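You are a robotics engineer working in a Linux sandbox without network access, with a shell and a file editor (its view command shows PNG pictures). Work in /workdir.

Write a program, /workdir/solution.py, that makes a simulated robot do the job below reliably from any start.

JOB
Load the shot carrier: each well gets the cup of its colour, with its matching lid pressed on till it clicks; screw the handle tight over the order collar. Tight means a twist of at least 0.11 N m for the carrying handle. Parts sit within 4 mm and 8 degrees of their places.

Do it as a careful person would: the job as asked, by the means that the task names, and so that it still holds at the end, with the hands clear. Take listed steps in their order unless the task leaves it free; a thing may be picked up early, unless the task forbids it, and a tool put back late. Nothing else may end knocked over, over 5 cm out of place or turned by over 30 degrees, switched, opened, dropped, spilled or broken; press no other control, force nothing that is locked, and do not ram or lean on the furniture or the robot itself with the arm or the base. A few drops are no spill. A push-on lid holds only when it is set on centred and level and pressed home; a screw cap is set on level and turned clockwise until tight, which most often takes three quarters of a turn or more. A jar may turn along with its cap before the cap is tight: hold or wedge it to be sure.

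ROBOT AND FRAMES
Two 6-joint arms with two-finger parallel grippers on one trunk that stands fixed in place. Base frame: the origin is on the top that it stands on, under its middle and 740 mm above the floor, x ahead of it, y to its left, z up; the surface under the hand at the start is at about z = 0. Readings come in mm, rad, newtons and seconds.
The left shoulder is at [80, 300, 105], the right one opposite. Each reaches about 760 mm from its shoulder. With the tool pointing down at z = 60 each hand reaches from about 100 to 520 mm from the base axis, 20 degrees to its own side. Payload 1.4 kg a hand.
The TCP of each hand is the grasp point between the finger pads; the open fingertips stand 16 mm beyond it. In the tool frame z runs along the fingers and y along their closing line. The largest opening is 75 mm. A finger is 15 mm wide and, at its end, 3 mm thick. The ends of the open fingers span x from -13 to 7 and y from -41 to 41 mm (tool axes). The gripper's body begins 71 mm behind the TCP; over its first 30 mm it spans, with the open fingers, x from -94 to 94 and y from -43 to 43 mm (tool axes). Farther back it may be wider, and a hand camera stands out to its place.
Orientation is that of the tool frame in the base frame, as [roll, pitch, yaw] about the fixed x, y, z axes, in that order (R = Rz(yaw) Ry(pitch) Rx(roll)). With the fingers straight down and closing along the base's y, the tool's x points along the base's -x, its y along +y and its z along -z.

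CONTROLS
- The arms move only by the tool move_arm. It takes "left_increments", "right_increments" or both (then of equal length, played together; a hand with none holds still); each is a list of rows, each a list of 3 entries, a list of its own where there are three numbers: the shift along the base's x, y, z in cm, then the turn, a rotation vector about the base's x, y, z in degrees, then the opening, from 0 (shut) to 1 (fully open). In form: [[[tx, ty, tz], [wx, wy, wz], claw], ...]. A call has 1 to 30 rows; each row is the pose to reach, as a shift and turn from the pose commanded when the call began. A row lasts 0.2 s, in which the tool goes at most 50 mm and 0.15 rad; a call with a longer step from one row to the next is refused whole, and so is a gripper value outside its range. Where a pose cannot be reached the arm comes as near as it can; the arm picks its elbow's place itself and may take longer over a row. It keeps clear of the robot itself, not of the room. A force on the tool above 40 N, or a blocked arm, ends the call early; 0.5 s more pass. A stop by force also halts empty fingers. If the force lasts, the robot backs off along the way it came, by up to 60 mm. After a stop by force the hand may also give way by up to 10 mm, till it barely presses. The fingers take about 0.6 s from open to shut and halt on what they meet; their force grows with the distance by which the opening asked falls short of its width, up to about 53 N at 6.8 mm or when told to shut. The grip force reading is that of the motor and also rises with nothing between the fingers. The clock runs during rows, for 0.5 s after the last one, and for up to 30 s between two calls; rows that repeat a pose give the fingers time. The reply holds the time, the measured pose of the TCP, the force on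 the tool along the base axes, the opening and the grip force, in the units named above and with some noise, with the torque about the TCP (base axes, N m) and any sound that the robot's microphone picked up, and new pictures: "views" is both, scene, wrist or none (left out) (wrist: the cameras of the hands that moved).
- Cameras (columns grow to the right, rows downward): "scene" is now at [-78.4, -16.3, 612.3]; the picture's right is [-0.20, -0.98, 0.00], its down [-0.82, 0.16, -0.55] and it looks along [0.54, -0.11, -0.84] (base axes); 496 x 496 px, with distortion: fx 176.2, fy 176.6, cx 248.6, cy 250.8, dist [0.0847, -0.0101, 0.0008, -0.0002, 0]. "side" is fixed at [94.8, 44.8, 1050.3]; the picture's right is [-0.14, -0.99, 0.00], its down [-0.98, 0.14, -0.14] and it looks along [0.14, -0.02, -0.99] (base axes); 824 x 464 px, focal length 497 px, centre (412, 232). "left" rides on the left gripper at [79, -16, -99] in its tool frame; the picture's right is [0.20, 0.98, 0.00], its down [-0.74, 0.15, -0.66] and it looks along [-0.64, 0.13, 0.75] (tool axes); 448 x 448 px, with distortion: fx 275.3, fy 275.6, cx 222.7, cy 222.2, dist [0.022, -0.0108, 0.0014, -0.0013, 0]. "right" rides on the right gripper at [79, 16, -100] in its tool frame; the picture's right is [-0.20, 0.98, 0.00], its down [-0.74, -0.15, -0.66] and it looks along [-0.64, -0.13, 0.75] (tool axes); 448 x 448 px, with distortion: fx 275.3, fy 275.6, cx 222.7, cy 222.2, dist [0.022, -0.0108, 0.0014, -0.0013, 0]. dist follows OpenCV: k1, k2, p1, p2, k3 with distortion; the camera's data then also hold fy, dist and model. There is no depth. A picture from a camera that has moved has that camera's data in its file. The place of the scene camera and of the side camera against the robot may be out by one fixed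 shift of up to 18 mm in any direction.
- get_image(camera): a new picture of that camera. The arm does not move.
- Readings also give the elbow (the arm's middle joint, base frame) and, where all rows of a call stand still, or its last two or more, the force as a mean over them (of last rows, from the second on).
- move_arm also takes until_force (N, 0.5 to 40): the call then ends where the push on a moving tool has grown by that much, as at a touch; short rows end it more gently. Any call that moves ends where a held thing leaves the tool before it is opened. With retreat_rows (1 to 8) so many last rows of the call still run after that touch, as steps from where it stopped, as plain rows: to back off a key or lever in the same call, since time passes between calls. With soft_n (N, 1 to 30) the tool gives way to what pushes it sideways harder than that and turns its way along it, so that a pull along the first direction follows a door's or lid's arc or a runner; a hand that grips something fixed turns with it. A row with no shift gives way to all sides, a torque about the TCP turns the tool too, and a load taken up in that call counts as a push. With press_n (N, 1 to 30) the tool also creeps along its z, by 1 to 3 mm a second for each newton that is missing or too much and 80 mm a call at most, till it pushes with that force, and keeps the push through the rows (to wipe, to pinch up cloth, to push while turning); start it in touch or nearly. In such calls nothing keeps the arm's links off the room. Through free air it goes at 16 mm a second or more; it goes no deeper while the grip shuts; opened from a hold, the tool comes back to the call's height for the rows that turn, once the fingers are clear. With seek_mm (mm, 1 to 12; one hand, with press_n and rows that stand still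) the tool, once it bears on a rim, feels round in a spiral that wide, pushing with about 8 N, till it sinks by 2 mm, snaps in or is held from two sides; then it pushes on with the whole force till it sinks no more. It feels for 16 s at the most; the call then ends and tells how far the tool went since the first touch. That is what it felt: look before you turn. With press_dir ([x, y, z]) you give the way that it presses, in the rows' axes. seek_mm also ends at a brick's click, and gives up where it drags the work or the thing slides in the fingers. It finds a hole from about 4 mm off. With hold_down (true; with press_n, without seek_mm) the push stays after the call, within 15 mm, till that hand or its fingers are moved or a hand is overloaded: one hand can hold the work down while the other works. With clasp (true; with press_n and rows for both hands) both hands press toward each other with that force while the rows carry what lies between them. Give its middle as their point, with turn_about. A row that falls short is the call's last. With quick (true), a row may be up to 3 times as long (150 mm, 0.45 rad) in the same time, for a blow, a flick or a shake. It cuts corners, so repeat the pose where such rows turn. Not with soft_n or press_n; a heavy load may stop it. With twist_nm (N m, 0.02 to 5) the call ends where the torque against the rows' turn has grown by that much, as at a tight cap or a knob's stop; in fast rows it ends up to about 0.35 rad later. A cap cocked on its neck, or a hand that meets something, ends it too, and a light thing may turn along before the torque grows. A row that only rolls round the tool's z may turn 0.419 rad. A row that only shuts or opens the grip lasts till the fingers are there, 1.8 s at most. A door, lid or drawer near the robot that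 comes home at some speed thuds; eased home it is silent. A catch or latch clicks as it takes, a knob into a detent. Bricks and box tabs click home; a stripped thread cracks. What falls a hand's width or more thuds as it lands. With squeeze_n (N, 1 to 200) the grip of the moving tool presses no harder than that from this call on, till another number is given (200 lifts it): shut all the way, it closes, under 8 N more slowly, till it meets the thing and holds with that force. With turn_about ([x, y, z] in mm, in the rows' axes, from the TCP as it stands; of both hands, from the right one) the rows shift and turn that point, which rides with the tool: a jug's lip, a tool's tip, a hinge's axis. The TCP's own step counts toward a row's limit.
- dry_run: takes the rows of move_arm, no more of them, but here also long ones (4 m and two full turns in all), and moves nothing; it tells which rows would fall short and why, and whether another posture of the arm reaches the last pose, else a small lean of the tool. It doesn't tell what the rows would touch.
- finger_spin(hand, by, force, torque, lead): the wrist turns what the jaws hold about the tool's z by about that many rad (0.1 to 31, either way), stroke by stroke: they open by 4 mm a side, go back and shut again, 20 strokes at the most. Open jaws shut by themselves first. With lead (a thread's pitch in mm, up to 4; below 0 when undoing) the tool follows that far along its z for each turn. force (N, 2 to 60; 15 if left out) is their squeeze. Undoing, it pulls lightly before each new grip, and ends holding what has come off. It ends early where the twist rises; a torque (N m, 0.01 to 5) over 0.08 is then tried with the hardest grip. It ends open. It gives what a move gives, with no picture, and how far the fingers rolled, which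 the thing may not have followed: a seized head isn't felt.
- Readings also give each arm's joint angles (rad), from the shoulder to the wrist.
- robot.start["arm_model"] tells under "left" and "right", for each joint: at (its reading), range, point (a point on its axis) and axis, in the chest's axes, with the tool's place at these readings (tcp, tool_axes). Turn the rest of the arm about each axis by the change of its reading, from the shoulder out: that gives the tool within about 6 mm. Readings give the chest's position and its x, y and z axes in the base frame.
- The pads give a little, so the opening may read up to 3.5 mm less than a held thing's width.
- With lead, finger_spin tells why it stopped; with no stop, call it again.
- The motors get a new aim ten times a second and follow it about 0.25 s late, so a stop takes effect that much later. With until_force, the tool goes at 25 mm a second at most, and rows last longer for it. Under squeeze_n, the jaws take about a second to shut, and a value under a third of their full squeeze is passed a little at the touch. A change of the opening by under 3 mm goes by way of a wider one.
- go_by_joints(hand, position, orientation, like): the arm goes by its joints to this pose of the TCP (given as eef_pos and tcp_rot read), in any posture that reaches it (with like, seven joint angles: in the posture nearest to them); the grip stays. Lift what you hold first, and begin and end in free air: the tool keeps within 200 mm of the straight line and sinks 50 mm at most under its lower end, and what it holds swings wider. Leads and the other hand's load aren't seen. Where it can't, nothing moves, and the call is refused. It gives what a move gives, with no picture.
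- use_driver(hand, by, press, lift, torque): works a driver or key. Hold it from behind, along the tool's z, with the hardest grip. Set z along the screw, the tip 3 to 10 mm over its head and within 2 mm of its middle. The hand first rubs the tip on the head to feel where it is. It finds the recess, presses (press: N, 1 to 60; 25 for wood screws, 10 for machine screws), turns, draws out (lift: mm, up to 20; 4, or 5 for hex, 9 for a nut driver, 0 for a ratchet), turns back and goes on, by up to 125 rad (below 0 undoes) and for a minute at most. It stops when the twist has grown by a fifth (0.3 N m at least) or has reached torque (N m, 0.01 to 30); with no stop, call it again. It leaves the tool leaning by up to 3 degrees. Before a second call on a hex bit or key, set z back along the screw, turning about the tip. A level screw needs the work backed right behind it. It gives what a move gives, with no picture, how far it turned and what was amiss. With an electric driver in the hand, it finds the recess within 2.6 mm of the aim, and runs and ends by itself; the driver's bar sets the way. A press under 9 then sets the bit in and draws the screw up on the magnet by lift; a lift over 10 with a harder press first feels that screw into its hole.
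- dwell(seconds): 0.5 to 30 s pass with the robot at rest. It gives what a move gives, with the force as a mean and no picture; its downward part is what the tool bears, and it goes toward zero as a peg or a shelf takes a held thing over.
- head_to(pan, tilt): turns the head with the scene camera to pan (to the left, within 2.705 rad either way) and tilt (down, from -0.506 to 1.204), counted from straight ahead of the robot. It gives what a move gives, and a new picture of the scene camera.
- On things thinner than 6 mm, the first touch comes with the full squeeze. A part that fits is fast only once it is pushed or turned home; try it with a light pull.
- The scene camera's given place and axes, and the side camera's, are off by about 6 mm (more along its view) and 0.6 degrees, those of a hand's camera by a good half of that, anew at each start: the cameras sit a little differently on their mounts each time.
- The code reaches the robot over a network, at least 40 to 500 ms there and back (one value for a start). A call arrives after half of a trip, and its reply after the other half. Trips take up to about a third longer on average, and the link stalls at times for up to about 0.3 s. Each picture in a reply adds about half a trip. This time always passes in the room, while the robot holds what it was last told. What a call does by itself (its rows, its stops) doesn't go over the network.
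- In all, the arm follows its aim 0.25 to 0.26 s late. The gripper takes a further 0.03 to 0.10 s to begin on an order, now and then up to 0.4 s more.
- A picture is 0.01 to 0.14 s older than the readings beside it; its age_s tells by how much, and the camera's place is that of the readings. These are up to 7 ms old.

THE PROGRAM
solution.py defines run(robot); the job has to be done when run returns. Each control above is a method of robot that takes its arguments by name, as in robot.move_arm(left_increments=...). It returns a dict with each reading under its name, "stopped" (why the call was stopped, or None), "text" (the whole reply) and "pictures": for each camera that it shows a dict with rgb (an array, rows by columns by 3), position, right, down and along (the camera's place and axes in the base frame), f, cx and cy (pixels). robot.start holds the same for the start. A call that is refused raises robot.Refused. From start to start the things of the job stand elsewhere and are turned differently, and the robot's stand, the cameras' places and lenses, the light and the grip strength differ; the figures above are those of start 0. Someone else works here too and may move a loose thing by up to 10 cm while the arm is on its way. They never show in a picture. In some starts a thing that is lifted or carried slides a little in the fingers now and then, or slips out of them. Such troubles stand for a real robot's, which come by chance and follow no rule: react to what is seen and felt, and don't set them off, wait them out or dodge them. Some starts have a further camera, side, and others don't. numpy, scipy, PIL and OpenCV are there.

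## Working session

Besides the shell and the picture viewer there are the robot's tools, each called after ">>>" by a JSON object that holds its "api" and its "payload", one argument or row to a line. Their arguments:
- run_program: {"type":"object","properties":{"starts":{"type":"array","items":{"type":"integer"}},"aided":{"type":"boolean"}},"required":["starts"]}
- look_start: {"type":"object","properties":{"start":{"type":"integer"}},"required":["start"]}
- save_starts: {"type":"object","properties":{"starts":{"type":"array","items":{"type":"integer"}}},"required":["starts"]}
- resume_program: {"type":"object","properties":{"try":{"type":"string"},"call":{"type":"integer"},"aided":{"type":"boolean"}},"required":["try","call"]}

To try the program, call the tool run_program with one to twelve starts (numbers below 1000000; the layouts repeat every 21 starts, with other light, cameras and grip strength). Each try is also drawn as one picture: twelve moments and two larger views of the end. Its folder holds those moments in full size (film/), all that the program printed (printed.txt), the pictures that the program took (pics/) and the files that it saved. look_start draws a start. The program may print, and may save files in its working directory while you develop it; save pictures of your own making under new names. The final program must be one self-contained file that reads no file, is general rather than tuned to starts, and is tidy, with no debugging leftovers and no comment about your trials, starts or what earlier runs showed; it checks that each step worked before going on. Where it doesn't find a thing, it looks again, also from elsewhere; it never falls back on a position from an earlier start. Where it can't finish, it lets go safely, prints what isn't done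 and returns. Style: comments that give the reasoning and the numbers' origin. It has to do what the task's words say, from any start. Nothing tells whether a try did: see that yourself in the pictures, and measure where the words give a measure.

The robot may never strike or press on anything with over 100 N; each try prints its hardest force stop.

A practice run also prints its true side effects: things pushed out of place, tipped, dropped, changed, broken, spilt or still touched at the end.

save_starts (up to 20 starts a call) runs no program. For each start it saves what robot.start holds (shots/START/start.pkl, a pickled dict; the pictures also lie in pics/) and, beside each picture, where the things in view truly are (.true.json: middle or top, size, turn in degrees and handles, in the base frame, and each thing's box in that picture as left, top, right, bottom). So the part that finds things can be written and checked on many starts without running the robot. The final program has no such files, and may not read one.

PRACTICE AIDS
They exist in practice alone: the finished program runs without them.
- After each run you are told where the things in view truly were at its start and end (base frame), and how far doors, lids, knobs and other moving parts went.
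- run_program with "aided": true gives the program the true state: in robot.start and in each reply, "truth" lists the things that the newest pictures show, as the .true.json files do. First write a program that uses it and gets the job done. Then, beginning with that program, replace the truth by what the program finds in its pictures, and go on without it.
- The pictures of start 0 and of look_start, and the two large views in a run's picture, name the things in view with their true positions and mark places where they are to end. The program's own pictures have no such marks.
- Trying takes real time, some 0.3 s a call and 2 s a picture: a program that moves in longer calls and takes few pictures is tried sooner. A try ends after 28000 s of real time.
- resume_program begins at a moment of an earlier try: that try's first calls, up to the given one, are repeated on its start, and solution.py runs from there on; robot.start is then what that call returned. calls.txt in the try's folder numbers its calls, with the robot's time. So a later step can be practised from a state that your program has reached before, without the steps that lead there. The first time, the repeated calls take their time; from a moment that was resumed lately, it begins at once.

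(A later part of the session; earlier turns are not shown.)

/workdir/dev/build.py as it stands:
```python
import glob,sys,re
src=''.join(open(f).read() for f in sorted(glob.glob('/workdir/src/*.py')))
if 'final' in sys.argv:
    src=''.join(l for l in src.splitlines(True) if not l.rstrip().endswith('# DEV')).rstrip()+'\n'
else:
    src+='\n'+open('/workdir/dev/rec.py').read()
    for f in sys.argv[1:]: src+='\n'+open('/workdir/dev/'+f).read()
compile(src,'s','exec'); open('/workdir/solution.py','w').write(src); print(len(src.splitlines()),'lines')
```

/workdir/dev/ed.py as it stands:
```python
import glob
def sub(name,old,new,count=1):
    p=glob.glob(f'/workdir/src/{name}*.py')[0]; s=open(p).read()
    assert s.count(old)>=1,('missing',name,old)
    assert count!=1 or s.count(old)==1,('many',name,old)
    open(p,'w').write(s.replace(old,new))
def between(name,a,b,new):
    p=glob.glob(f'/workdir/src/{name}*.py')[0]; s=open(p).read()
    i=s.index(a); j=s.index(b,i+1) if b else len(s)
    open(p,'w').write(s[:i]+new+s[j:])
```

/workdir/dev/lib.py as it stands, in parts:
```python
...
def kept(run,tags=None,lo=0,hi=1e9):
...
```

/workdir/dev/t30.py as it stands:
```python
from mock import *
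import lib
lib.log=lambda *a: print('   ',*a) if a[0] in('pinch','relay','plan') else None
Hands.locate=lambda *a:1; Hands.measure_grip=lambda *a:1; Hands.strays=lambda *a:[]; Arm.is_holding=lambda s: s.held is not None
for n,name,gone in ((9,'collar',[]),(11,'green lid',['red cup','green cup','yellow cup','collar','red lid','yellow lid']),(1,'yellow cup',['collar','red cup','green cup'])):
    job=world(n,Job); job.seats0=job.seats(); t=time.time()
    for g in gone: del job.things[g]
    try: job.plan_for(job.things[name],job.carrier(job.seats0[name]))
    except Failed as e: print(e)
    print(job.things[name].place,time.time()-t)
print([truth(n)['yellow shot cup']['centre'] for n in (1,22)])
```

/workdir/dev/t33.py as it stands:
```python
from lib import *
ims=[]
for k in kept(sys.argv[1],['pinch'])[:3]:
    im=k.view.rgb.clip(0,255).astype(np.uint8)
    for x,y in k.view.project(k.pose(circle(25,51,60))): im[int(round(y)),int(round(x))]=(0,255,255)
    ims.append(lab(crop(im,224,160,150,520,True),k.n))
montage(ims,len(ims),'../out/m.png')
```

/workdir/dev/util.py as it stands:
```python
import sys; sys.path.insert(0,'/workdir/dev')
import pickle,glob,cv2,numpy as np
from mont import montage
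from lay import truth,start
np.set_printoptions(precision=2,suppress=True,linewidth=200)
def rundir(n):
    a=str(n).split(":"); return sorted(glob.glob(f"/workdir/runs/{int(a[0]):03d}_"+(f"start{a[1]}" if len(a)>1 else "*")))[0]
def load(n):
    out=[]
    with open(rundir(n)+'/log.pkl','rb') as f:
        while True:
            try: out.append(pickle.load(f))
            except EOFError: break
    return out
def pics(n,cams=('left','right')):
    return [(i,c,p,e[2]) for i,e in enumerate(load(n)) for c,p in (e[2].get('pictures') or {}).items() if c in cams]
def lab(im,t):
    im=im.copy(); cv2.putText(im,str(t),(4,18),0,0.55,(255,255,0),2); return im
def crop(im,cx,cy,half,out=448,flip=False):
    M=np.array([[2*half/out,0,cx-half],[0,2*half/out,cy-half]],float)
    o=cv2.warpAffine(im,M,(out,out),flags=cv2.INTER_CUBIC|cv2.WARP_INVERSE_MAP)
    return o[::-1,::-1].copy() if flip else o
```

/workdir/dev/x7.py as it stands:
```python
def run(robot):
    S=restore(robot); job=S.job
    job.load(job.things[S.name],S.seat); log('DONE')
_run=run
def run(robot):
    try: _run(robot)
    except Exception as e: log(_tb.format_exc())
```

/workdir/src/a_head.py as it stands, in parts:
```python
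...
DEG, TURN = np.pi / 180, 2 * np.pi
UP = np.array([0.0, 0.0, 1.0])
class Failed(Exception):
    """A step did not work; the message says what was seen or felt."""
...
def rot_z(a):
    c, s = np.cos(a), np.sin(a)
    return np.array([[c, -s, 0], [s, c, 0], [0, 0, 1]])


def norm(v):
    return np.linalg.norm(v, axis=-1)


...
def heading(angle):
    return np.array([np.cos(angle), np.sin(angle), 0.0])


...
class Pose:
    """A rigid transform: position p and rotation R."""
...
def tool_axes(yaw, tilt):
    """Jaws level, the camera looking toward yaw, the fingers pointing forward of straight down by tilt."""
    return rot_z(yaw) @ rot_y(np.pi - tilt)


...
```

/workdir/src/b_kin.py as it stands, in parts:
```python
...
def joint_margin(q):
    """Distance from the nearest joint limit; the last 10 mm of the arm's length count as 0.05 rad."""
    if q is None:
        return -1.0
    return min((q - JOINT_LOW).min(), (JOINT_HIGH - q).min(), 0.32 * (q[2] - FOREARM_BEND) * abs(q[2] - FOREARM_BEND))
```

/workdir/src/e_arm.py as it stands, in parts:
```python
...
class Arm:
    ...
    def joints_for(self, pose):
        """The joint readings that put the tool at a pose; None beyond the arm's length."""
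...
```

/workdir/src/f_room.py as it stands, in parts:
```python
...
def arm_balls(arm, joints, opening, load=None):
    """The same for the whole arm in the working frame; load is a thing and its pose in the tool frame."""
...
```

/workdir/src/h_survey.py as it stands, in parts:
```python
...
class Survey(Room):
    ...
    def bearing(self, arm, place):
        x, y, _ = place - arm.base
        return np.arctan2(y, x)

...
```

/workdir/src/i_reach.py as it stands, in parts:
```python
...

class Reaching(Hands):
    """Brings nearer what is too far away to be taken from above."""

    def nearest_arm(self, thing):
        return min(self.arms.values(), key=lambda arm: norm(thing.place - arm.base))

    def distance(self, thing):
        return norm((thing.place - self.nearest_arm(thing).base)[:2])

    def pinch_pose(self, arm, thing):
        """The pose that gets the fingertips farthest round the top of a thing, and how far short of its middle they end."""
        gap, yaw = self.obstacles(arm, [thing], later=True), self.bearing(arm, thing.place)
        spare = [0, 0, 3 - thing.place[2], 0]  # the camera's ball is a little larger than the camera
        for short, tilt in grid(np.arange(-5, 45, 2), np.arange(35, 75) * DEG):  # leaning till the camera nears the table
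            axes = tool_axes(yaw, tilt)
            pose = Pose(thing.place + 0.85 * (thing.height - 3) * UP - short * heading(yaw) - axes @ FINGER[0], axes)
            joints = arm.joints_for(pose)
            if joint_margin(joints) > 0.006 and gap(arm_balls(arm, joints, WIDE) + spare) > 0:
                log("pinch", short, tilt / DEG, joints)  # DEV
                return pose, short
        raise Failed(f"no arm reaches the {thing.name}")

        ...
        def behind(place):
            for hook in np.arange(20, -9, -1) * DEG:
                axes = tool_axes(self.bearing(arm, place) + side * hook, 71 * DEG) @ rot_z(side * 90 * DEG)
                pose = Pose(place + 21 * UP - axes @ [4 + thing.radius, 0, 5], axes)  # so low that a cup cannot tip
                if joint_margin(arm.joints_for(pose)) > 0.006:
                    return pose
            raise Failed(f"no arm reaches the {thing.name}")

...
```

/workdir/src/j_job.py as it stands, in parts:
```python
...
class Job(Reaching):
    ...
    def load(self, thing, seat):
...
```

View /workdir/runs/023_start1/film.png

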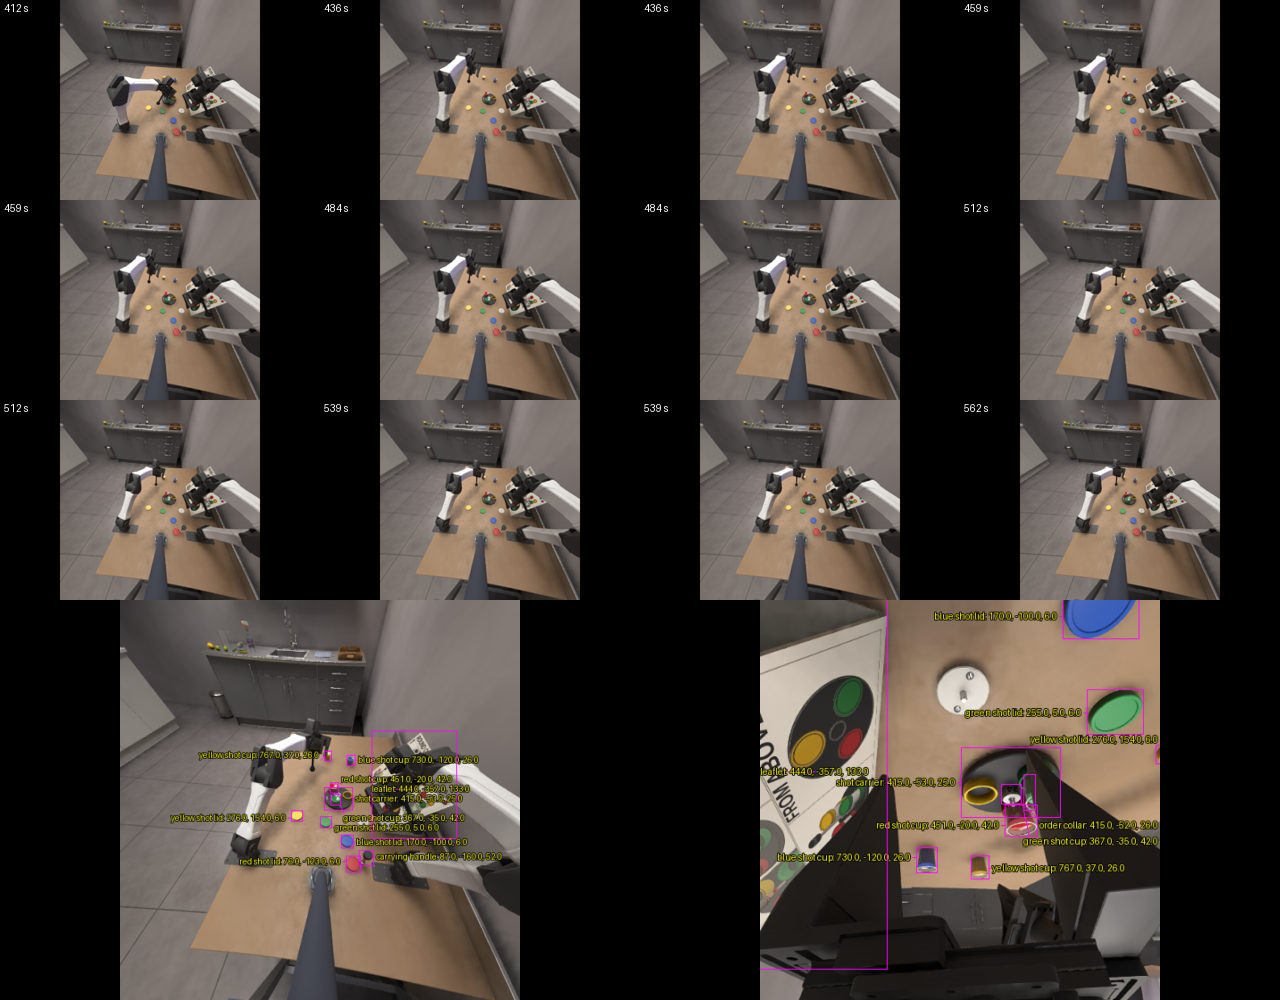

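```bash
cd /workdir/dev; cat lib.py; cat mock.py; cat embed.py; cut -c1-300 state.py | head -30; cat t34.py | head -40
```

```text
import glob
_src=''.join(open(f).read() for f in sorted(glob.glob('/workdir/src/*.py')))
exec(compile(_src,'src','exec'))
import sys; sys.path.insert(0,'/workdir/dev')
from util import load,pics,lab,crop,montage,truth,start,rundir
import pickle
def overlay(view,solids,pose,half=None,out=400,text='',edges=True):
    pts,px,n,st=outline(view,solids,pose)
    if len(px)==0: return lab(np.zeros((out,out,3),np.uint8),text)
    c=(px.max(0)+px.min(0))/2; half=half or max(20,(px.max(0)-px.min(0)).max()/2+10)
    im=crop(view.rgb.clip(0,255).astype(np.uint8),c[0],c[1],half,out)
    e,f=find_edges(view,px,n,st,2)
    for P,col in (((e[f],(255,0,255)),) if edges else ())+((px,(0,255,255)),):
        for x,y in (P-c+half)*out/(2*half): cv2.circle(im,(int(round(x)),int(round(y))),1,col,-1)
    return lab(im[::-1,::-1].copy(),text)
def kindof(name):
    w=name.split()
    return (w[2],w[0]) if len(w)==3 else (w[-1],None)
class Fake:
    def __init__(s,start): s.start=start
    def get_image(s,camera): return s.r
def fakeview(arm,reply):
    arm.robot.r=reply; return arm.look()
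def showmask(v):
    im=v.rgb.clip(0,255).astype(np.uint8); cs,_=cv2.findContours((v.hidden>0.5).astype(np.uint8),cv2.RETR_LIST,cv2.CHAIN_APPROX_NONE); cv2.drawContours(im,cs,-1,(0,255,255),1); return im[::-1,::-1].copy()
exec(open('/workdir/dev/rec.py').read())
def _un(x):
    if isinstance(x,tuple):
        if x[0]=='Pose': return Pose(x[1],x[2])
        if x[0]=='Solid': return Solid(*x[1])
        if x[0]=='View':
            v=View.__new__(View); vars(v).update({k:_un(w) for k,w in x[1].items()}); v.rgb=cv2.imdecode(v.rgb,1).astype(np.float32)/np.float32(0.6); v.hidden=np.unpackbits(v.hidden).reshape(v.rgb.shape[:2]).astype(np.float32); v.maps={}; return v
        if x[0]=='Obj':
            c=globals()[x[1]]; o=c.__new__(c); vars(o).update(_un(x[2])); return o
    if isinstance(x,dict): return {k:_un(v) for k,v in x.items()}
    if isinstance(x,list): return [_un(v) for v in x]
    return x
def kept(run,tags=None,lo=0,hi=1e9):
    out=[]
    with open(rundir(run)+'/keep.pkl','rb') as f:
        while True:
            try: tag,n,kw=pickle.load(f)
            except EOFError: break
            if (tags is None or tag in tags) and lo<=n<=hi: out.append(_types.SimpleNamespace(tag=tag,n=n,**_un(kw)))
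    return out
from lib import *
import time
class Mock:
    Refused=ValueError
    def __init__(s,n):
        s.start=start(n); s.r=dict(s.start); s.rows=0
    def move_arm(s,**kw):
        s.r=dict(s.r); s.r['stopped']=None
        for h in SIDE:
            if h+'_increments' in kw:
                rows=kw[h+'_increments']; assert 1<=len(rows)<=30; s.rows+=len(rows)
                pp,pR=np.zeros(3),np.eye(3)
                for p,w,c in rows:
                    R=rot(np.array(w)*DEG); assert norm(np.array(p)-pp)<5 and norm(rotvec(R@pR.T))<0.15,(p,pp,norm(rotvec(R@pR.T))); pp,pR=np.array(p),R
                s.r[h+'_eef_pos']=np.array(s.r[h+'_eef_pos'])+10*pp; s.r[h+'_tcp_rot']=Rotation.from_matrix(pR@Rotation.from_euler('xyz',s.r[h+'_tcp_rot']).as_matrix()).as_euler('xyz'); s.r[h+'_grip_width']=75*c
        return s.r
    def get_image(s,camera): return s.r
def world(n,cls=None,things=True):
    job=(cls or Survey)(Mock(n)); T=truth(n); l=T['leaflet']; ly=np.radians(l['yaw']+90)
    job.leaflet=Pose(np.r_[l['centre'][:2],0]-96.5*heading(ly),rot_z(ly)); c=T['shot carrier']; job.carrier=Pose(np.r_[c['centre'][:2],0],rot_z(np.radians(c['yaw']+90)))
    job.wells={c:WELL_CIRCLE*heading(a*DEG)+DECK*UP for c,a in (('yellow',0),('red',120),('green',240))}
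    for a in job.arms.values(): job.rise(a)
    for a in job.arms.values(): job.park(a)
    if things:
        for k,t in T.items():
            if k not in('leaflet','shot carrier'):
                th=Thing(*kindof(k),np.r_[t['centre'][:2],0]); job.things[th.name]=th
    return job
def desc(a,P=None):
    P=P or a.pose; y,t=yaw_and_tilt(P.R); d=P.p-arm_base(a.hand); b=np.arctan2(d[1],d[0])
    return f'b{b/DEG:.0f} r{norm(d[:2]):.0f} z{P.p[2]:.0f} y{wrap(y-b)/DEG:.0f} t{t/DEG:.0f}'
# embed.py run tag : writes state.py that restores the job
import sys,pickle,base64
from util import rundir
with open(rundir(sys.argv[1])+'/keep.pkl','rb') as f:
    while True:
        tag,n,kw=pickle.load(f)
        if tag==sys.argv[2] and (len(sys.argv)<4 or n>=int(sys.argv[3])): break
kw.pop('views',None)
src=open('lib.py').read(); un=src[src.index('def _un'):src.index('def kept')]
open('state.py','w').write(un+f'''
def restore(robot):
    import base64
    S=_types.SimpleNamespace(**_un(pickle.loads(base64.b64decode({base64.b64encode(pickle.dumps(kw))!r}))))
    robot=Rec(robot); S.job.robot=robot
    for a in S.job.arms.values():
        a.robot=robot
        if a.held: a.held=S.job.things[a.held.name]
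    return S
''')
print('resume at call',n)
def _un(x):
    if isinstance(x,tuple):
        if x[0]=='Pose': return Pose(x[1],x[2])
        if x[0]=='Solid': return Solid(*x[1])
        if x[0]=='View':
            v=View.__new__(View); vars(v).update({k:_un(w) for k,w in x[1].items()}); v.rgb=cv2.imdecode(v.rgb,1).astype(np.float32)/np.float32(0.6); v.hidden=np.unpackbits(v.hidden).reshape(v.rgb.shape[:2]).astype(np.float32); v.maps={}; return v
        if x[0]=='Obj':
            c=globals()[x[1]]; o=c.__new__(c); vars(o).update(_un(x[2])); return o
    if isinstance(x,dict): return {k:_un(v) for k,v in x.items()}
    if isinstance(x,list): return [_un(v) for v in x]
    return x

def restore(robot):
    import base64
    S=_types.SimpleNamespace(**_un(pickle.loads(base64.b64decode(b'gASVVhEAAAAAAAB9lCiMA2pvYpSMA09iapSMA0pvYpR9lCiMBGFybXOUfZQojARsZWZ0lGgCjANBcm2UfZQojARoYW5klGgHjAVlcnJvcpSMFm51bXB5Ll9jb3JlLm11bHRpYXJyYXmUjAxfcmVjb25zdHJ1Y3SUk5SMBW51bXB5lIwHbmRhcnJheZSTlEsAhZRDAWKUh5RSlChLAUsPhZRoD4wFZHR5cGWUk5SMA
    robot=Rec(robot); S.job.robot=robot
    for a in S.job.arms.values():
        a.robot=robot
        if a.held: a.held=S.job.things[a.held.name]
    return S
from mock import *
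ims=[]
for n,cam,h in ((0,'side','left'),(7,'scene','left'),(7,'scene','right')):
    job=Job(Mock(n)); a=job.arms[h]; v=View(job.robot.start['pictures'][cam]); c=v.project(a.pose([-20,0,-70])); half=70 if cam=='side' else 45
    im=crop((255*(v.rgb.clip(0,255)/255)**0.55).astype(np.uint8),c[0],c[1],half,500); k=500/(2*half)
    for *p,r in hand_balls(h,75):
        if r>15:
            q=a.pose(p); px=(v.project(q)-c+half)*k; cv2.circle(im,tuple(px.astype(int)),int(k*r*v.focal[0]/((q-v.pose.p)@v.pose.R[:,2])),(0,255,255),1)
    for y in (-94,94): cv2.circle(im,tuple(((v.project(a.pose([-44,y,-75]))-c+half)*k).astype(int)),3,(255,0,255),-1)
    ims.append(im)
montage(ims,3,'../out/m.png')
k=kept('20:1',['locate'])[0]; job=[q for q in kept('19:1',['load'])][0].job; v=k.view; v.pose=job.arms['left'].mount
for px in ((447-20,447-70),(447-445,447-30),(447-436,447-8)):
    r=v.rays(np.array(px,float)); print([(v.pose.p+r*(z-v.pose.p[2])/r[2]).round() for z in (-62,-66,-71)])
```

```bash
cd /workdir/dev; cat > t35.py <<'E'
from lib import *
k=[q for q in kept('19:1',['load']) if q.n>=160][0]; job=k.job
for h,a in job.arms.items(): print(h,(a.error[:8]/DEG).round(1),a.error[8:12].round(1))
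arm=job.arms['left']; th=job.things['yellow cup']; th.place=np.array([771,56,3.]); print(job.distance(th), norm((th.place-job.arms['right'].base)[:2]))
side=-1
for hook in (10,0,-8,-15,-25):
  for tilt in (71,76,82,90):
    axes=tool_axes(job.bearing(arm,th.place)+side*hook*DEG,tilt*DEG)@rot_z(side*90*DEG)
    for short in range(-30,40):
        pose=Pose(th.place+21*UP-axes@[29,0,5]-short*heading(job.bearing(arm,th.place)),axes); q=arm.joints_for(pose)
        if joint_margin(q)>0.006:
            b=arm_balls(arm,q,0); print(hook,tilt,short,q.round(2),'low',(b[:-2,2]-b[:-2,3]).min().round(),b[np.argmin(b[:-2,2]-b[:-2,3])].round()); break
E
python3 t35.py
```

```text
left [-0.8  0.5 -0.4 -2.2 -0.5  0.8  0.7 -0.4] [-9.2 11.9  2.7 -3. ]
right [ 0.2  0.3  0.2  3.1 -1.7  0.9 -0.8 -0.2] [22.6  9.9 -1.3 -4.2]
764.2792671507739 770.4834228550777
10 71 25 [0.19 1.5  0.4  0.06 1.25 1.45] low 13.0 [717. 201.  35.  22.]
10 76 20 [ 0.19  1.53  0.42 -0.08  1.24  1.48] low 5.0 [721. 200.  27.  22.]
10 82 17 [ 0.19  1.58  0.42 -0.24  1.24  1.52] low -5.0 [724. 199.  17.  22.]
10 90 19 [ 0.18  1.65  0.41 -0.45  1.23  1.57] low -19.0 [567. 223.  23.  42.]
0 71 6 [0.23 1.49 0.42 0.04 1.46 1.53] low 13.0 [711. 188.  35.  22.]
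0 76 0 [ 0.23  1.54  0.4  -0.08  1.46  1.54] low 5.0 [716. 186.  27.  22.]
0 82 -3 [ 0.23  1.59  0.4  -0.24  1.46  1.55] low -5.0 [719. 185.  17.  22.]
0 90 -1 [ 0.23  1.66  0.39 -0.44  1.46  1.57] low -18.0 [674. 168.  24.  42.]
-8 71 -5 [0.27 1.49 0.42 0.04 1.63 1.59] low 13.0 [704. 175.  35.  22.]
-8 76 -11 [ 0.27  1.54  0.4  -0.08  1.63  1.58] low 5.0 [709. 173.  27.  22.]
-8 82 -14 [ 0.27  1.59  0.4  -0.24  1.63  1.58] low -5.0 [712. 172.  17.  22.]
-8 90 -12 [ 0.27  1.66  0.4  -0.44  1.64  1.57] low -18.0 [670. 150.  24.  42.]
-15 71 -11 [0.31 1.49 0.42 0.05 1.77 1.64] low 13.0 [691. 104.  35.  22.]
-15 76 -17 [ 0.31  1.54  0.4  -0.07  1.78  1.62] low 5.0 [696. 102.  27.  22.]
-15 82 -20 [ 0.31  1.58  0.4  -0.23  1.79  1.6 ] low -5.0 [704. 161.  17.  22.]
-15 90 -18 [ 0.31  1.65  0.4  -0.44  1.8   1.57] low -18.0 [699. 101.   4.  22.]
-25 71 -14 [0.36 1.5  0.39 0.09 1.99 1.72] low 13.0 [686.  86.  35.  22.]
-25 76 -19 [ 0.36  1.53  0.42 -0.06  2.    1.69] low 5.0 [684. 144.  27.  22.]
-25 82 -22 [ 0.36  1.57  0.42 -0.22  2.02  1.64] low -5.0 [687. 143.  17.  22.]
-25 90 -20 [ 0.37  1.64  0.42 -0.45  2.03  1.57] low -18.0 [693.  84.   4.  22.]
```

```bash
cd /workdir/dev; cat > /tmp/e.py <<'E'
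from ed import *
between('i_r','        def behind(place):','        def way_down','''        def behind(place):
            for hook in np.arange(20, -13, -1) * DEG:
                axes = tool_axes(self.bearing(arm, place) + side * hook, 78 * DEG) @ rot_z(side * 90 * DEG)
                pose = Pose(place + 26 * UP - axes @ [5 + thing.radius, 0, 6], axes)  # so low that a cup cannot tip
                if joint_margin(arm.joints_for(pose)) > 0.006:
                    return pose
            return None

''')
between('i_r','        for _ in range(21):','        down, up =','''        while len(pushes) <= 20 and behind(place):
            pushes.append(behind(place))
            place = place + 4 * pushes[-1].R[:, 0]
        if len(pushes) < 4:
            raise Failed(f"no arm reaches the {thing.name}")
''')
E
PYTHONPATH=. python3 /tmp/e.py; python3 t30.py; python3 build.py state.py x7.py
```

```text
    relay handle [390. 180.   0.] left 20.0
    plan collar 27.152841933593173 left 20.0 -10.687348988861634 51.0 -56.428672684650266
[488.  46.   0.] 9.497409343719482
    pinch -5.0 48.0 [-0.15  1.22  0.51  0.57  1.57 -0.  ]
    pinch -5.0 48.0 [-0.15  1.22  0.51  0.57  1.57 -0.  ]
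    plan green lid 12.444543996270927 right 25.0 -8.420695532015642 75.0 31.805930133456336
[ 591.42 -378.67    0.  ] 0.24544405937194824
    pinch 15.0 66.0 [ 0.36  1.33  0.39  0.27  1.57 -0.  ]
    pinch 15.0 66.0 [ 0.36  1.33  0.39  0.27  1.57 -0.  ]
    pinch -5.0 59.99999999999999 [0.39 1.26 0.44 0.4  1.57 0.  ]
    pinch -5.0 59.99999999999999 [0.39 1.26 0.44 0.4  1.57 0.  ]
    plan yellow cup 20.994009141836237 right 40.0 22.08171146776512 74.0 28.4987042791176
[606.8  -78.17   0.  ] 0.8373901844024658
[[767.0, 37.0, 26.0], [767.0, 37.0, 26.0]]
1825 lines
```

>>> {"api": "resume_program", "payload": {
  "try": "019_start1",
  "call": 164,
  "aided": true
}}

```text
start 1: the program ran to its end; ended at 613 s after 71 calls; force stops 1, the hardest at 40 N; side effects: none; picture: runs/024_start1/film.png
truly, at the start (base frame, mm): shot carrier middle [415.0, -53.0, 25.0], turned -169.0 degrees; green shot cup middle [600.0, 57.0, 26.0], turned -107.0 degrees; yellow shot cup middle [767.0, 37.0, 26.0], turned -104.0 degrees; red shot cup middle [511.0, -194.0, 26.0], turned -122.0 degrees; order collar middle [309.0, -210.0, 10.0], turned 114.0 degrees; green shot lid middle [255.0, 5.0, 6.0], turned -146.0 degrees; yellow shot lid middle [276.0, 154.0, 6.0], turned -166.0 degrees; red shot lid middle [76.0, -123.0, 6.0], turned -44.0 degrees; carrying handle middle [87.0, -160.0, 52.0], turned 127.0 degrees; leaflet middle [444.0, -357.0, 133.0], turned -180.0 degrees; blue shot lid middle [170.0, -100.0, 6.0], turned 180.0 degrees; blue shot cup middle [730.0, -120.0, 26.0], turned 180.0 degrees
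truly, at the end (base frame, mm): shot carrier middle [415.0, -53.0, 25.0], turned -169.0 degrees; green shot cup middle [367.0, -35.0, 42.0], turned -125.0 degrees; yellow shot cup middle [423.0, -102.0, 42.0], turned -88.0 degrees; red shot cup middle [451.0, -20.0, 42.0], turned -99.0 degrees; order collar middle [415.0, -52.0, 26.0], turned 169.0 degrees; green shot lid middle [255.0, 5.0, 6.0], turned -146.0 degrees; yellow shot lid middle [276.0, 154.0, 6.0], turned -166.0 degrees; red shot lid middle [76.0, -123.0, 6.0], turned -44.0 degrees; carrying handle middle [87.0, -160.0, 52.0], turned 127.0 degrees; leaflet middle [444.0, -357.0, 133.0], turned -180.0 degrees; blue shot lid middle [170.0, -100.0, 6.0], turned 180.0 degrees; blue shot cup middle [729.0, -121.0, 26.0], turned 179.0 degrees
```

```bash
cd /workdir/dev; ./o 24 | cut -c1-260 | head -80; python3 t33.py 24
```

```text
== /workdir/runs/024_start1/out.txt
[2 419s] locate yellow cup 0.95 21 [3. 0.6 0.4] [774.4 56.1 0.4] T[-3 -7 0] t0
[2 419s] pinch 31.00 66.00 [0.35 1.32 0.4 0.31 1.57 -0. ]
[4 425s] settle left [1.9 -1.8 1.6] [1. -0. 4. -17. -2. 1.]
[5 426s] locate yellow cup 0.75 74 [-3.1 -0. 2.7] [771.3 56.1 3.2] T[0 -6 -3] t0
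[5 426s] pinch 29.00 66.00 [0.35 1.31 0.42 0.3 1.57 -0. ]
[10 447s] settle left [0.2 -0.2 1.4] [0. -1. -5. 5. -0. -1.]
[11 451s] settle left [-0.3 0.3 1.6] [-0. -10. 14. -4. -0. 1.]
[12 452s] beside [0.3 -0.3 -1.6] [0.5, -1, 0.5] [737.09 -20.56 3.16]
[14 458s] slid aside [-1.9 -3.5 -2. ] T[9 2 -3] t0
[21 486s] locate yellow cup 0.53 32 [7.3 5.6 -4.2] [744.4 -14.9 -4.2] T[2 -3 4] t0
[21 486s] pinch -5.00 62.00 [0.39 1.29 0.4 0.3 1.59 -0.01]
[23 492s] settle right [0.2 1.8 6.5] [3. -5. -9. 1. 4. 4.]
[24 493s] locate yellow cup 0.65 86 [5. 4.6 4.5] [749.4 -10.3 0.3] T[-3 -8 0] t0
[24 493s] pinch -5.00 64.00 [0.39 1.3 0.39 0.27 1.59 -0.01]
[25 498s] settle right [-0.1 -0.7 -1.6] [-0. -1. 7. -6. 2. -4.]
[26 502s] ! move_arm {stopped: stopped in row 15 (right hand): the force on the tool passed its limit at 40 N (the readings are from after the stop); the commanded pose is now the measured one, stopped in row 15 (right hand): the force on the tool passed its l
[26 502s] FAILED the right arm did not get there: stopped in row 15 (right hand): the force on the tool passed its limit at 40 N (the readings are from after the stop); the commanded pose is now the measured one
[33 519s] seek yellow cup 0 3 [742. -13. 0.] 0.79 T[4 -5 0] t0
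[35 523s] locate yellow cup 0.48 30 [7. -0.5 -6.4] [749.4 -13.6 -6.4] T[-3 -5 6] t0
[35 523s] pinch -5.00 64.00 [0.39 1.26 0.49 0.21 1.59 -0.01]
[37 530s] settle right [2.2 -0.7 10.8] [-3. -6. -17. 3. -5. 1.]
[38 531s] locate yellow cup 0.68 90 [2.4 3.1 6. ] [751.8 -10.6 -0.4] T[-6 -8 0] t0
[38 531s] pinch -5.00 65.00 [0.39 1.28 0.45 0.21 1.59 -0. ]
[39 535s] settle right [-0.3 0.1 -4.8] [1. 7. -1. 1. 2. -2.]
[40 539s] settle right [-0.4 -0.7 1.7] [-1. -2. -5. 10. 0. 0.]
[41 540s] pinch miss [0.7 0.5 -1.5] [6, 2.1, 0.3]
[42 543s] gripped 48.10 14.80
[45 553s] lowered to -11 [-0.7 0.8 -7.4] [-5.2, -1.4, -1.2] T[0 -5 -5] t1
[47 557s] let go yellow cup T[2 -6 2] t0
[49 561s] plan yellow cup 21.76 right 40.00 22.75 74.00 40.42
[51 564s] locate yellow cup 0.84 119 [3.5 0.3 -0.7] [633.4 -60.2 -0.7] T[-2 -6 1] t0
[52 568s] settle right [-0.3 1.1 1.1] [2. -1. -2. 1. 2. 3.]
[53 569s] locate yellow cup 0.85 117 [0.1 0.4 0.9] [633.5 -59.8 0.2] T[-2 -7 0] t0
[54 573s] settle right [-0.9 -0.3 0.6] [1. -9. 16. -9. 2. 1.]
[55 574s] locate yellow cup 0.81 96 [-1. -0.6 0. ] [632.5 -60.5 0.2] T[-1 -6 0] t0
[55 574s] grasp miss [-0.1 -0.37 -0.62]
[56 577s] gripped 47.30 16.30
[58 580s] grip yellow cup 47.30 0.78 98 [-0. -0.8 1.6] [-0.3 1.3 0.3] T[-4 -6 -1] t0
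[60 586s] grip yellow cup 47.30 0.88 100 [0.8 -0. -0.2] [0.4 -1.6 -0.4] T[-2 -3 0] t1
[60 586s] carrier 0.79 363 [-2.3 1.7 0.1] [-0.5 0.4 -0. ]
[60 586s] line up [-0.9 3.9 -63.7]
[61 590s] settle right [-1.4 -2.2 -0.9] [-6. -2. 1. 10. -7. -1.]
[62 591s] grip yellow cup 47.30 0.94 106 [0.1 0.2 -0.1] [-0.1 -0.1 0. ] T[-4 0 0] t1
[62 591s] carrier 0.79 288 [1.3 -1.4 0.3] [-0.1 -0.1 0.2]
[62 591s] line up [3.5 0.6 -20.4]
[63 595s] settle right [0.7 0.5 1.8] [2. 1. -8. 6. 4. -1.]
[64 596s] grip yellow cup 47.30 0.90 103 [-0. -0.1 0.1] [0. 0.1 -0. ] T[-2 -1 1] t0
[64 596s] carrier 0.75 271 [-0.5 0.8 0.3] [-0.1 -0.1 0. ]
[64 596s] line up [-1.3 0.5 -22.7]
[65 599s] settle right [-0.5 0.5 -1. ] [1. 1. 3. -3. -2. 0.]
[66 600s] grip yellow cup 47.30 0.92 105 [-0.1 -0.1 0.1] [0. -0. -0.] T[-3 -2 1] t0
[66 600s] carrier 0.77 282 [0.3 0.2 0.2] [0. -0. 0.1]
[66 600s] line up [0.8 -0.4 -20.3]
[67 604s] lowered to 7.00 [0.1 0.3 7.4] [-1.9, -1.3, -1.1] T[-3 0 8] t1
[68 607s] lowered to -3 [1.9 -0.1 -1.1] [-1.3, -0.4, -0.9] T[-2 0 0] t0
[70 612s] let go yellow cup T[-3 -1 1] t0
[71 613s] carrier 0.73 391 [-0.1 1. -0.3] [0.2 0.1 -0.1]
[71 613s] seated? yellow cup 0.88 126 0.36 T[-2 0 0] t0
[71 613s] DONE
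```

View /workdir/out/m.png

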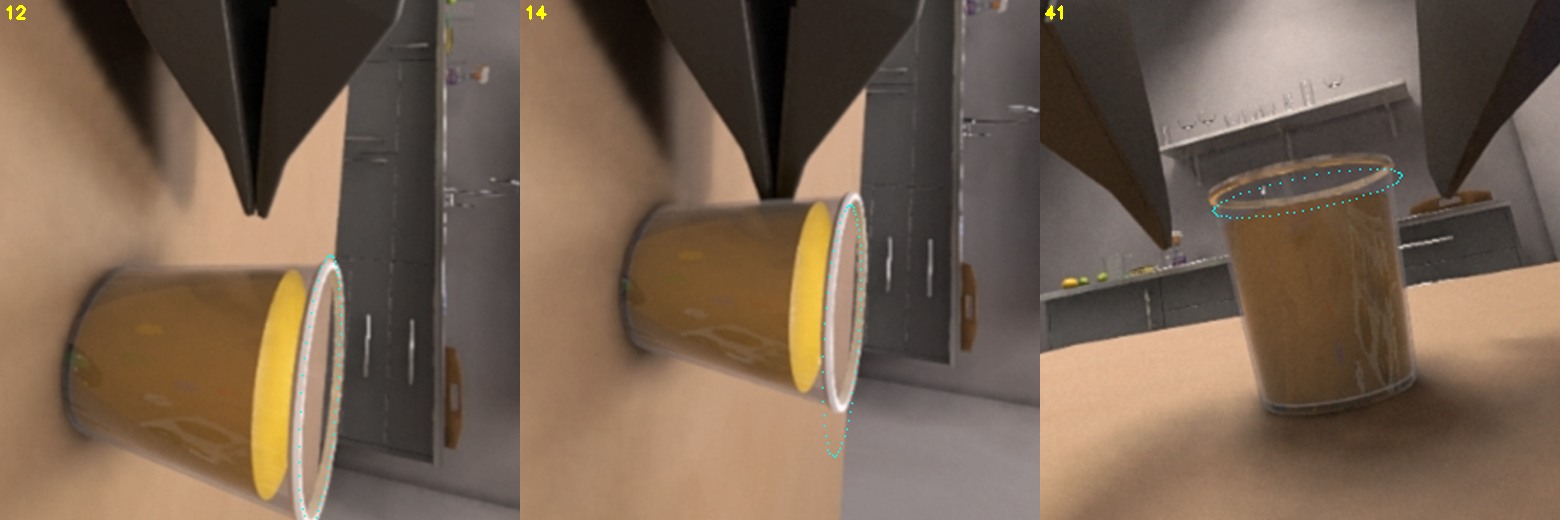

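```bash
cd /workdir/dev; cat > /tmp/t.py <<'E'
from lib import *
L=load('24')
for i in (25,26,39,40):
    r=L[i][2]; print(i,r['text'][:900].replace('\n',' ')); print({k:v for k,v in r.items() if k.startswith('right')}); print()
E
PYTHONPATH=. python3 /tmp/t.py; cat ../runs/024_start1/printed.txt | head; ls ../runs/024_start1
```

```text
calls.txt
film
film.png
keep.pkl
log.pkl
out.txt
pics
printed.txt
solution.pyTraceback (most recent call last):
  File "/tmp/t.py", line 1, in <module>
    from lib import *
  File "/workdir/dev/lib.py", line 3, in <module>
    exec(compile(_src,'src','exec'))
    ~~~~^^^^^^^^^^^^^^^^^^^^^^^^^^^^
  File "src", line 15, in <module>
    return lab(im[::-1,::-1].copy(),text)
    ^^^^^^
ModuleNotFoundError: No module named 'cv2'
```

```bash
cd /workdir/dev; echo "PP=$PYTHONPATH"; cp /tmp/t.py t36.py; python3 t36.py
```

```text
25 t: 497.9 left_eef_pos: [236.3, 385.4, 163.0] left_tcp_rot: [3.133, 0.209, -2.651] left_force: [1.9, 1.4, 0.9] left_wrist_torque: [-0.02, 0.01, -0.01] left_grip_width: 74.6 left_grip_force: 0.1 left_joint angles: [-0.445, -0.3, 0.0, 1.913, 1.321, 1.588, 0.044] left_elbow: [6.8, 275.2, 357.1] right_eef_pos: [704.4, -39.3, 80.8] right_tcp_rot: [-3.099, 1.182, -2.728] right_force: [-2.7, -1.1, -0.5] right_wrist_torque: [-0.01, -0.03, 0.02] right_grip_width: 74.9 right_grip_force: 0.0 right_joint angles: [0.389, 0.988, 0.0, 0.974, 0.0, 1.59, -0.009] right_elbow: [282.1, -208.9, 250.1] right joints allow a turn about the tool's z of: [2.094, -1.92] chest position: [0.0, 0.1, 105.1] chest axes: [[1.0, 0.0, 0.0], [0.0, 1.0, 0.0], [0.0, 0.0, 1.0]] head pan, tilt: [0.105, 0.929]
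{'right_eef_pos': [704.4, -39.3, 80.8], 'right_tcp_rot': [-3.099, 1.182, -2.728], 'right_force': [-2.7, -1.1, -0.5], 'right_wrist_torque': [-0.01, -0.03, 0.02], 'right_grip_width': 74.9, 'right_grip_force': 0.0, 'right_joint angles': [0.389, 0.988, 0.0, 0.974, 0.0, 1.59, -0.009], 'right_elbow': [282.1, -208.9, 250.1], "right joints allow a turn about the tool's z of": [2.094, -1.92]}

26 t: 501.8 left_eef_pos: [236.3, 385.3, 163.0] left_tcp_rot: [3.135, 0.209, -2.653] left_force: [0.1, -0.5, -1.1] left_wrist_torque: [-0.02, -0.01, -0.02] left_grip_width: 74.6 left_grip_force: 0.1 left_joint angles: [-0.445, -0.3, 0.0, 1.913, 1.321, 1.588, 0.044] left_elbow: [6.8, 275.2, 357.1] right_eef_pos: [738.2, -24.6, 64.8] right_tcp_rot: [-3.082, 1.183, -2.707] right_force: [14.4, 5.9, -2.7] right_wrist_torque: [-0.06, 0.14, 0.03] right_grip_width: 74.9 right_grip_force: 0.1 right_joint angles: [0.391, 1.312, 0.0, 0.405, 0.241, 1.588, -0.017] right_elbow: [314.1, -195.0, 172.1] right joints allow a turn about the tool's z of: [2.094, -1.92] chest position: [0.0, 0.1, 105.1] chest axes: [[1.0, 0.0, 0.0], [0.0, 1.0, 0.0], [0.0, 0.0, 1.0]] head pan, tilt: [0.105, 0.929] stops so far: 1, the hardest at 40 N stopped in row 15 (right hand): the force on the tool passed its limit at 40 N 
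{'right_eef_pos': [738.2, -24.6, 64.8], 'right_tcp_rot': [-3.082, 1.183, -2.707], 'right_force': [14.4, 5.9, -2.7], 'right_wrist_torque': [-0.06, 0.14, 0.03], 'right_grip_width': 74.9, 'right_grip_force': 0.1, 'right_joint angles': [0.391, 1.312, 0.0, 0.405, 0.241, 1.588, -0.017], 'right_elbow': [314.1, -195.0, 172.1], "right joints allow a turn about the tool's z of": [2.094, -1.92]}

39 t: 535.2 left_eef_pos: [236.3, 385.3, 162.9] left_tcp_rot: [3.133, 0.209, -2.651] left_force: [-1.0, 0.2, -0.9] left_wrist_torque: [0.02, 0.03, 0.01] left_grip_width: 74.6 left_grip_force: 0.1 left_joint angles: [-0.445, -0.3, 0.0, 1.913, 1.321, 1.588, 0.044] left_elbow: [6.8, 275.2, 357.1] right_eef_pos: [706.2, -38.9, 76.8] right_tcp_rot: [-3.103, 1.192, -2.733] right_force: [-1.3, -0.5, -0.9] right_wrist_torque: [0.01, 0.01, 0.04] right_grip_width: 74.9 right_grip_force: 0.0 right_joint angles: [0.389, 0.993, 0.0, 0.986, -0.03, 1.592, -0.007] right_elbow: [283.0, -208.0, 249.0] right joints allow a turn about the tool's z of: [2.094, -1.92] chest position: [0.0, 0.1, 105.1] chest axes: [[1.0, 0.0, 0.0], [0.0, 1.0, 0.0], [0.0, 0.0, 1.0]] head pan, tilt: [0.105, 0.929] stops so far: 1, the hardest at 40 N
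{'right_eef_pos': [706.2, -38.9, 76.8], 'right_tcp_rot': [-3.103, 1.192, -2.733], 'right_force': [-1.3, -0.5, -0.9], 'right_wrist_torque': [0.01, 0.01, 0.04], 'right_grip_width': 74.9, 'right_grip_force': 0.0, 'right_joint angles': [0.389, 0.993, 0.0, 0.986, -0.03, 1.592, -0.007], 'right_elbow': [283.0, -208.0, 249.0], "right joints allow a turn about the tool's z of": [2.094, -1.92]}

40 t: 538.9 left_eef_pos: [236.3, 385.3, 162.9] left_tcp_rot: [3.133, 0.209, -2.651] left_force: [-0.2, 0.8, -0.2] left_wrist_torque: [0.02, -0.02, 0.02] left_grip_width: 74.6 left_grip_force: 0.1 left_joint angles: [-0.445, -0.3, 0.0, 1.913, 1.321, 1.588, 0.044] left_elbow: [6.8, 275.2, 357.1] right_eef_pos: [738.2, -26.2, 75.6] right_tcp_rot: [-3.11, 1.197, -2.74] right_force: [7.0, 3.0, 1.0] right_wrist_torque: [-0.03, 0.06, 0.02] right_grip_width: 74.9 right_grip_force: 0.0 right_joint angles: [0.389, 1.272, 0.0, 0.452, 0.22, 1.59, -0.005] right_elbow: [312.0, -197.0, 182.9] right joints allow a turn about the tool's z of: [2.094, -1.92] chest position: [0.0, 0.1, 105.1] chest axes: [[1.0, 0.0, 0.0], [0.0, 1.0, 0.0], [0.0, 0.0, 1.0]] head pan, tilt: [0.105, 0.929] stops so far: 1, the hardest at 40 N
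{'right_eef_pos': [738.2, -26.2, 75.6], 'right_tcp_rot': [-3.11, 1.197, -2.74], 'right_force': [7.0, 3.0, 1.0], 'right_wrist_torque': [-0.03, 0.06, 0.02], 'right_grip_width': 74.9, 'right_grip_force': 0.0, 'right_joint angles': [0.389, 1.272, 0.0, 0.452, 0.22, 1.59, -0.005], 'right_elbow': [312.0, -197.0, 182.9], "right joints allow a turn about the tool's z of": [2.094, -1.92]}
```

```bash
cd /workdir/dev; cat > /tmp/e.py <<'E'
from ed import *
sub('i_r','joint_margin(joints) > 0.006 and','joint_margin(joints) > 2 * STRETCHED and')
sub('i_r','joint_margin(arm.joints_for(pose)) > 0.006','joint_margin(arm.joints_for(pose)) > STRETCHED')
sub('i_r','class Reaching(Hands):','''# The joint margin with the elbow 10 degrees from straight.  Nearer to it, friction reads as a large force.
STRETCHED = 0.01


class Reaching(Hands):''')
E
PYTHONPATH=. python3 /tmp/e.py; python3 t30.py | tail -8; timeout 400 python3 t19.py 2>&1 | cut -c1-200 | tail -25; python3 build.py
```

```text
[ 591.42 -378.67    0.  ] 0.29846978187561035
    pinch 19.0 66.0 [ 0.36  1.26  0.53  0.2   1.57 -0.  ]
    pinch 19.0 66.0 [ 0.36  1.26  0.53  0.2   1.57 -0.  ]
    pinch -5.0 60.99999999999999 [0.38 1.21 0.54 0.32 1.57 0.  ]
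    pinch -5.0 60.99999999999999 [0.38 1.21 0.54 0.32 1.57 0.  ]
    plan yellow cup 21.0113558738107 right 40.0 22.04923400858895 74.0 28.4987042791176
[607.17 -78.38   0.  ] 0.96677565574646
[[767.0, 37.0, 26.0], [767.0, 37.0, 26.0]]
0 r20/29 r30/16 r10/13 r10/13 r15/18 r25/19 r15/18 r25/14 -70..70 r200 r200 947 4.9s
1 r20/29 NONE-yellow cup r20/14 l40/21 r20/18 l35/26 r15/18 l35/21 -50..50 r200 r200 1008 4.9s
2 r20/27 l30/16 l15/13 r10/13 r15/20 r10/18 r20/18 l35/21 -50..50 r200 r200 1076 5.7s
3 r25/27 l10/13 l10/13 l15/13 l15/18 r15/18 r15/18 r15/13 -70..70 r200 r200 934 4.9s
4 r20/27 r25/15 r10/13 r25/16 r20/18 r20/18 r35/25 r30/17 -70..70 r200 r200 905 4.2s
5 r20/27 r20/14 r20/14 l20/16 r15/18 r15/18 l20/18 r25/14 -70..70 r200 r200 1067 5.5s
6 r25/28 l10/13 l10/13 l10/14 r15/18 r15/18 r15/18 l20/13 -70..70 r200 r200 1072 5.6s
7 l20/27 l10/13 l10/13 l15/13 r25/20 r15/18 l15/18 l35/18 -70..70 r200 r200 1057 6.0s
8 l15/27 l15/13 l10/13 l15/13 l15/18 l15/18 l15/18 l30/17 -70..70 r200 r200 954 5.5s
9 l20/54 r10/13 l10/13 l10/13 r25/20 r15/18 r25/19 l20/13 -70..70 r200 r200 1169 5.7s
10 r15/27 r15/13 l10/13 l20/13 r15/18 l15/18 r15/18 r30/16 -70..70 r200 r200 1037 5.3s
11 r20/28 r10/13 r15/13 r25/15 r15/18 r15/18 NONE-green lid r25/14 -70..70 r200 r200 801 3.6s
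12 r25/27 r15/14 r15/13 l15/13 r15/18 r15/19 r15/18 r15/13 -70..70 r200 r200 1045 5.1s
13 r25/28 l15/13 l15/13 r20/14 l15/18 r25/19 r15/18 l30/16 -70..70 r200 r200 1216 6.5s
14 r25/27 l20/14 r15/13 r30/16 l25/19 r15/18 r25/20 r35/21 -60..60 r200 r200 1100 6.5s
15 r20/27 l15/13 r10/13 l25/15 l15/18 r15/18 r20/19 r30/19 -60..60 r200 r200 1065 6.9s
16 r15/28 l20/14 r25/16 r20/14 r15/18 r15/18 r15/22 r25/15 -70..70 r200 r200 1018 6.2s
17 r25/27 l20/14 l20/14 l10/13 r15/18 r15/18 r10/18 r15/13 -70..70 r200 r200 1057 6.6s
18 l25/27 l10/14 l5/15 l10/13 r35/25 l15/18 l15/18 l50/29 -70..70 r200 r200 1104 6.5s
19 r25/27 l30/18 l15/13 l20/14 r15/18 l15/18 r15/18 r25/15 -60..60 r200 r200 1108 6.1s
20 l25/27 l20/14 r20/13 l10/14 r15/18 r15/19 r15/18 l25/15 -60..60 r200 r200 1071 5.2s
1800 lines
```

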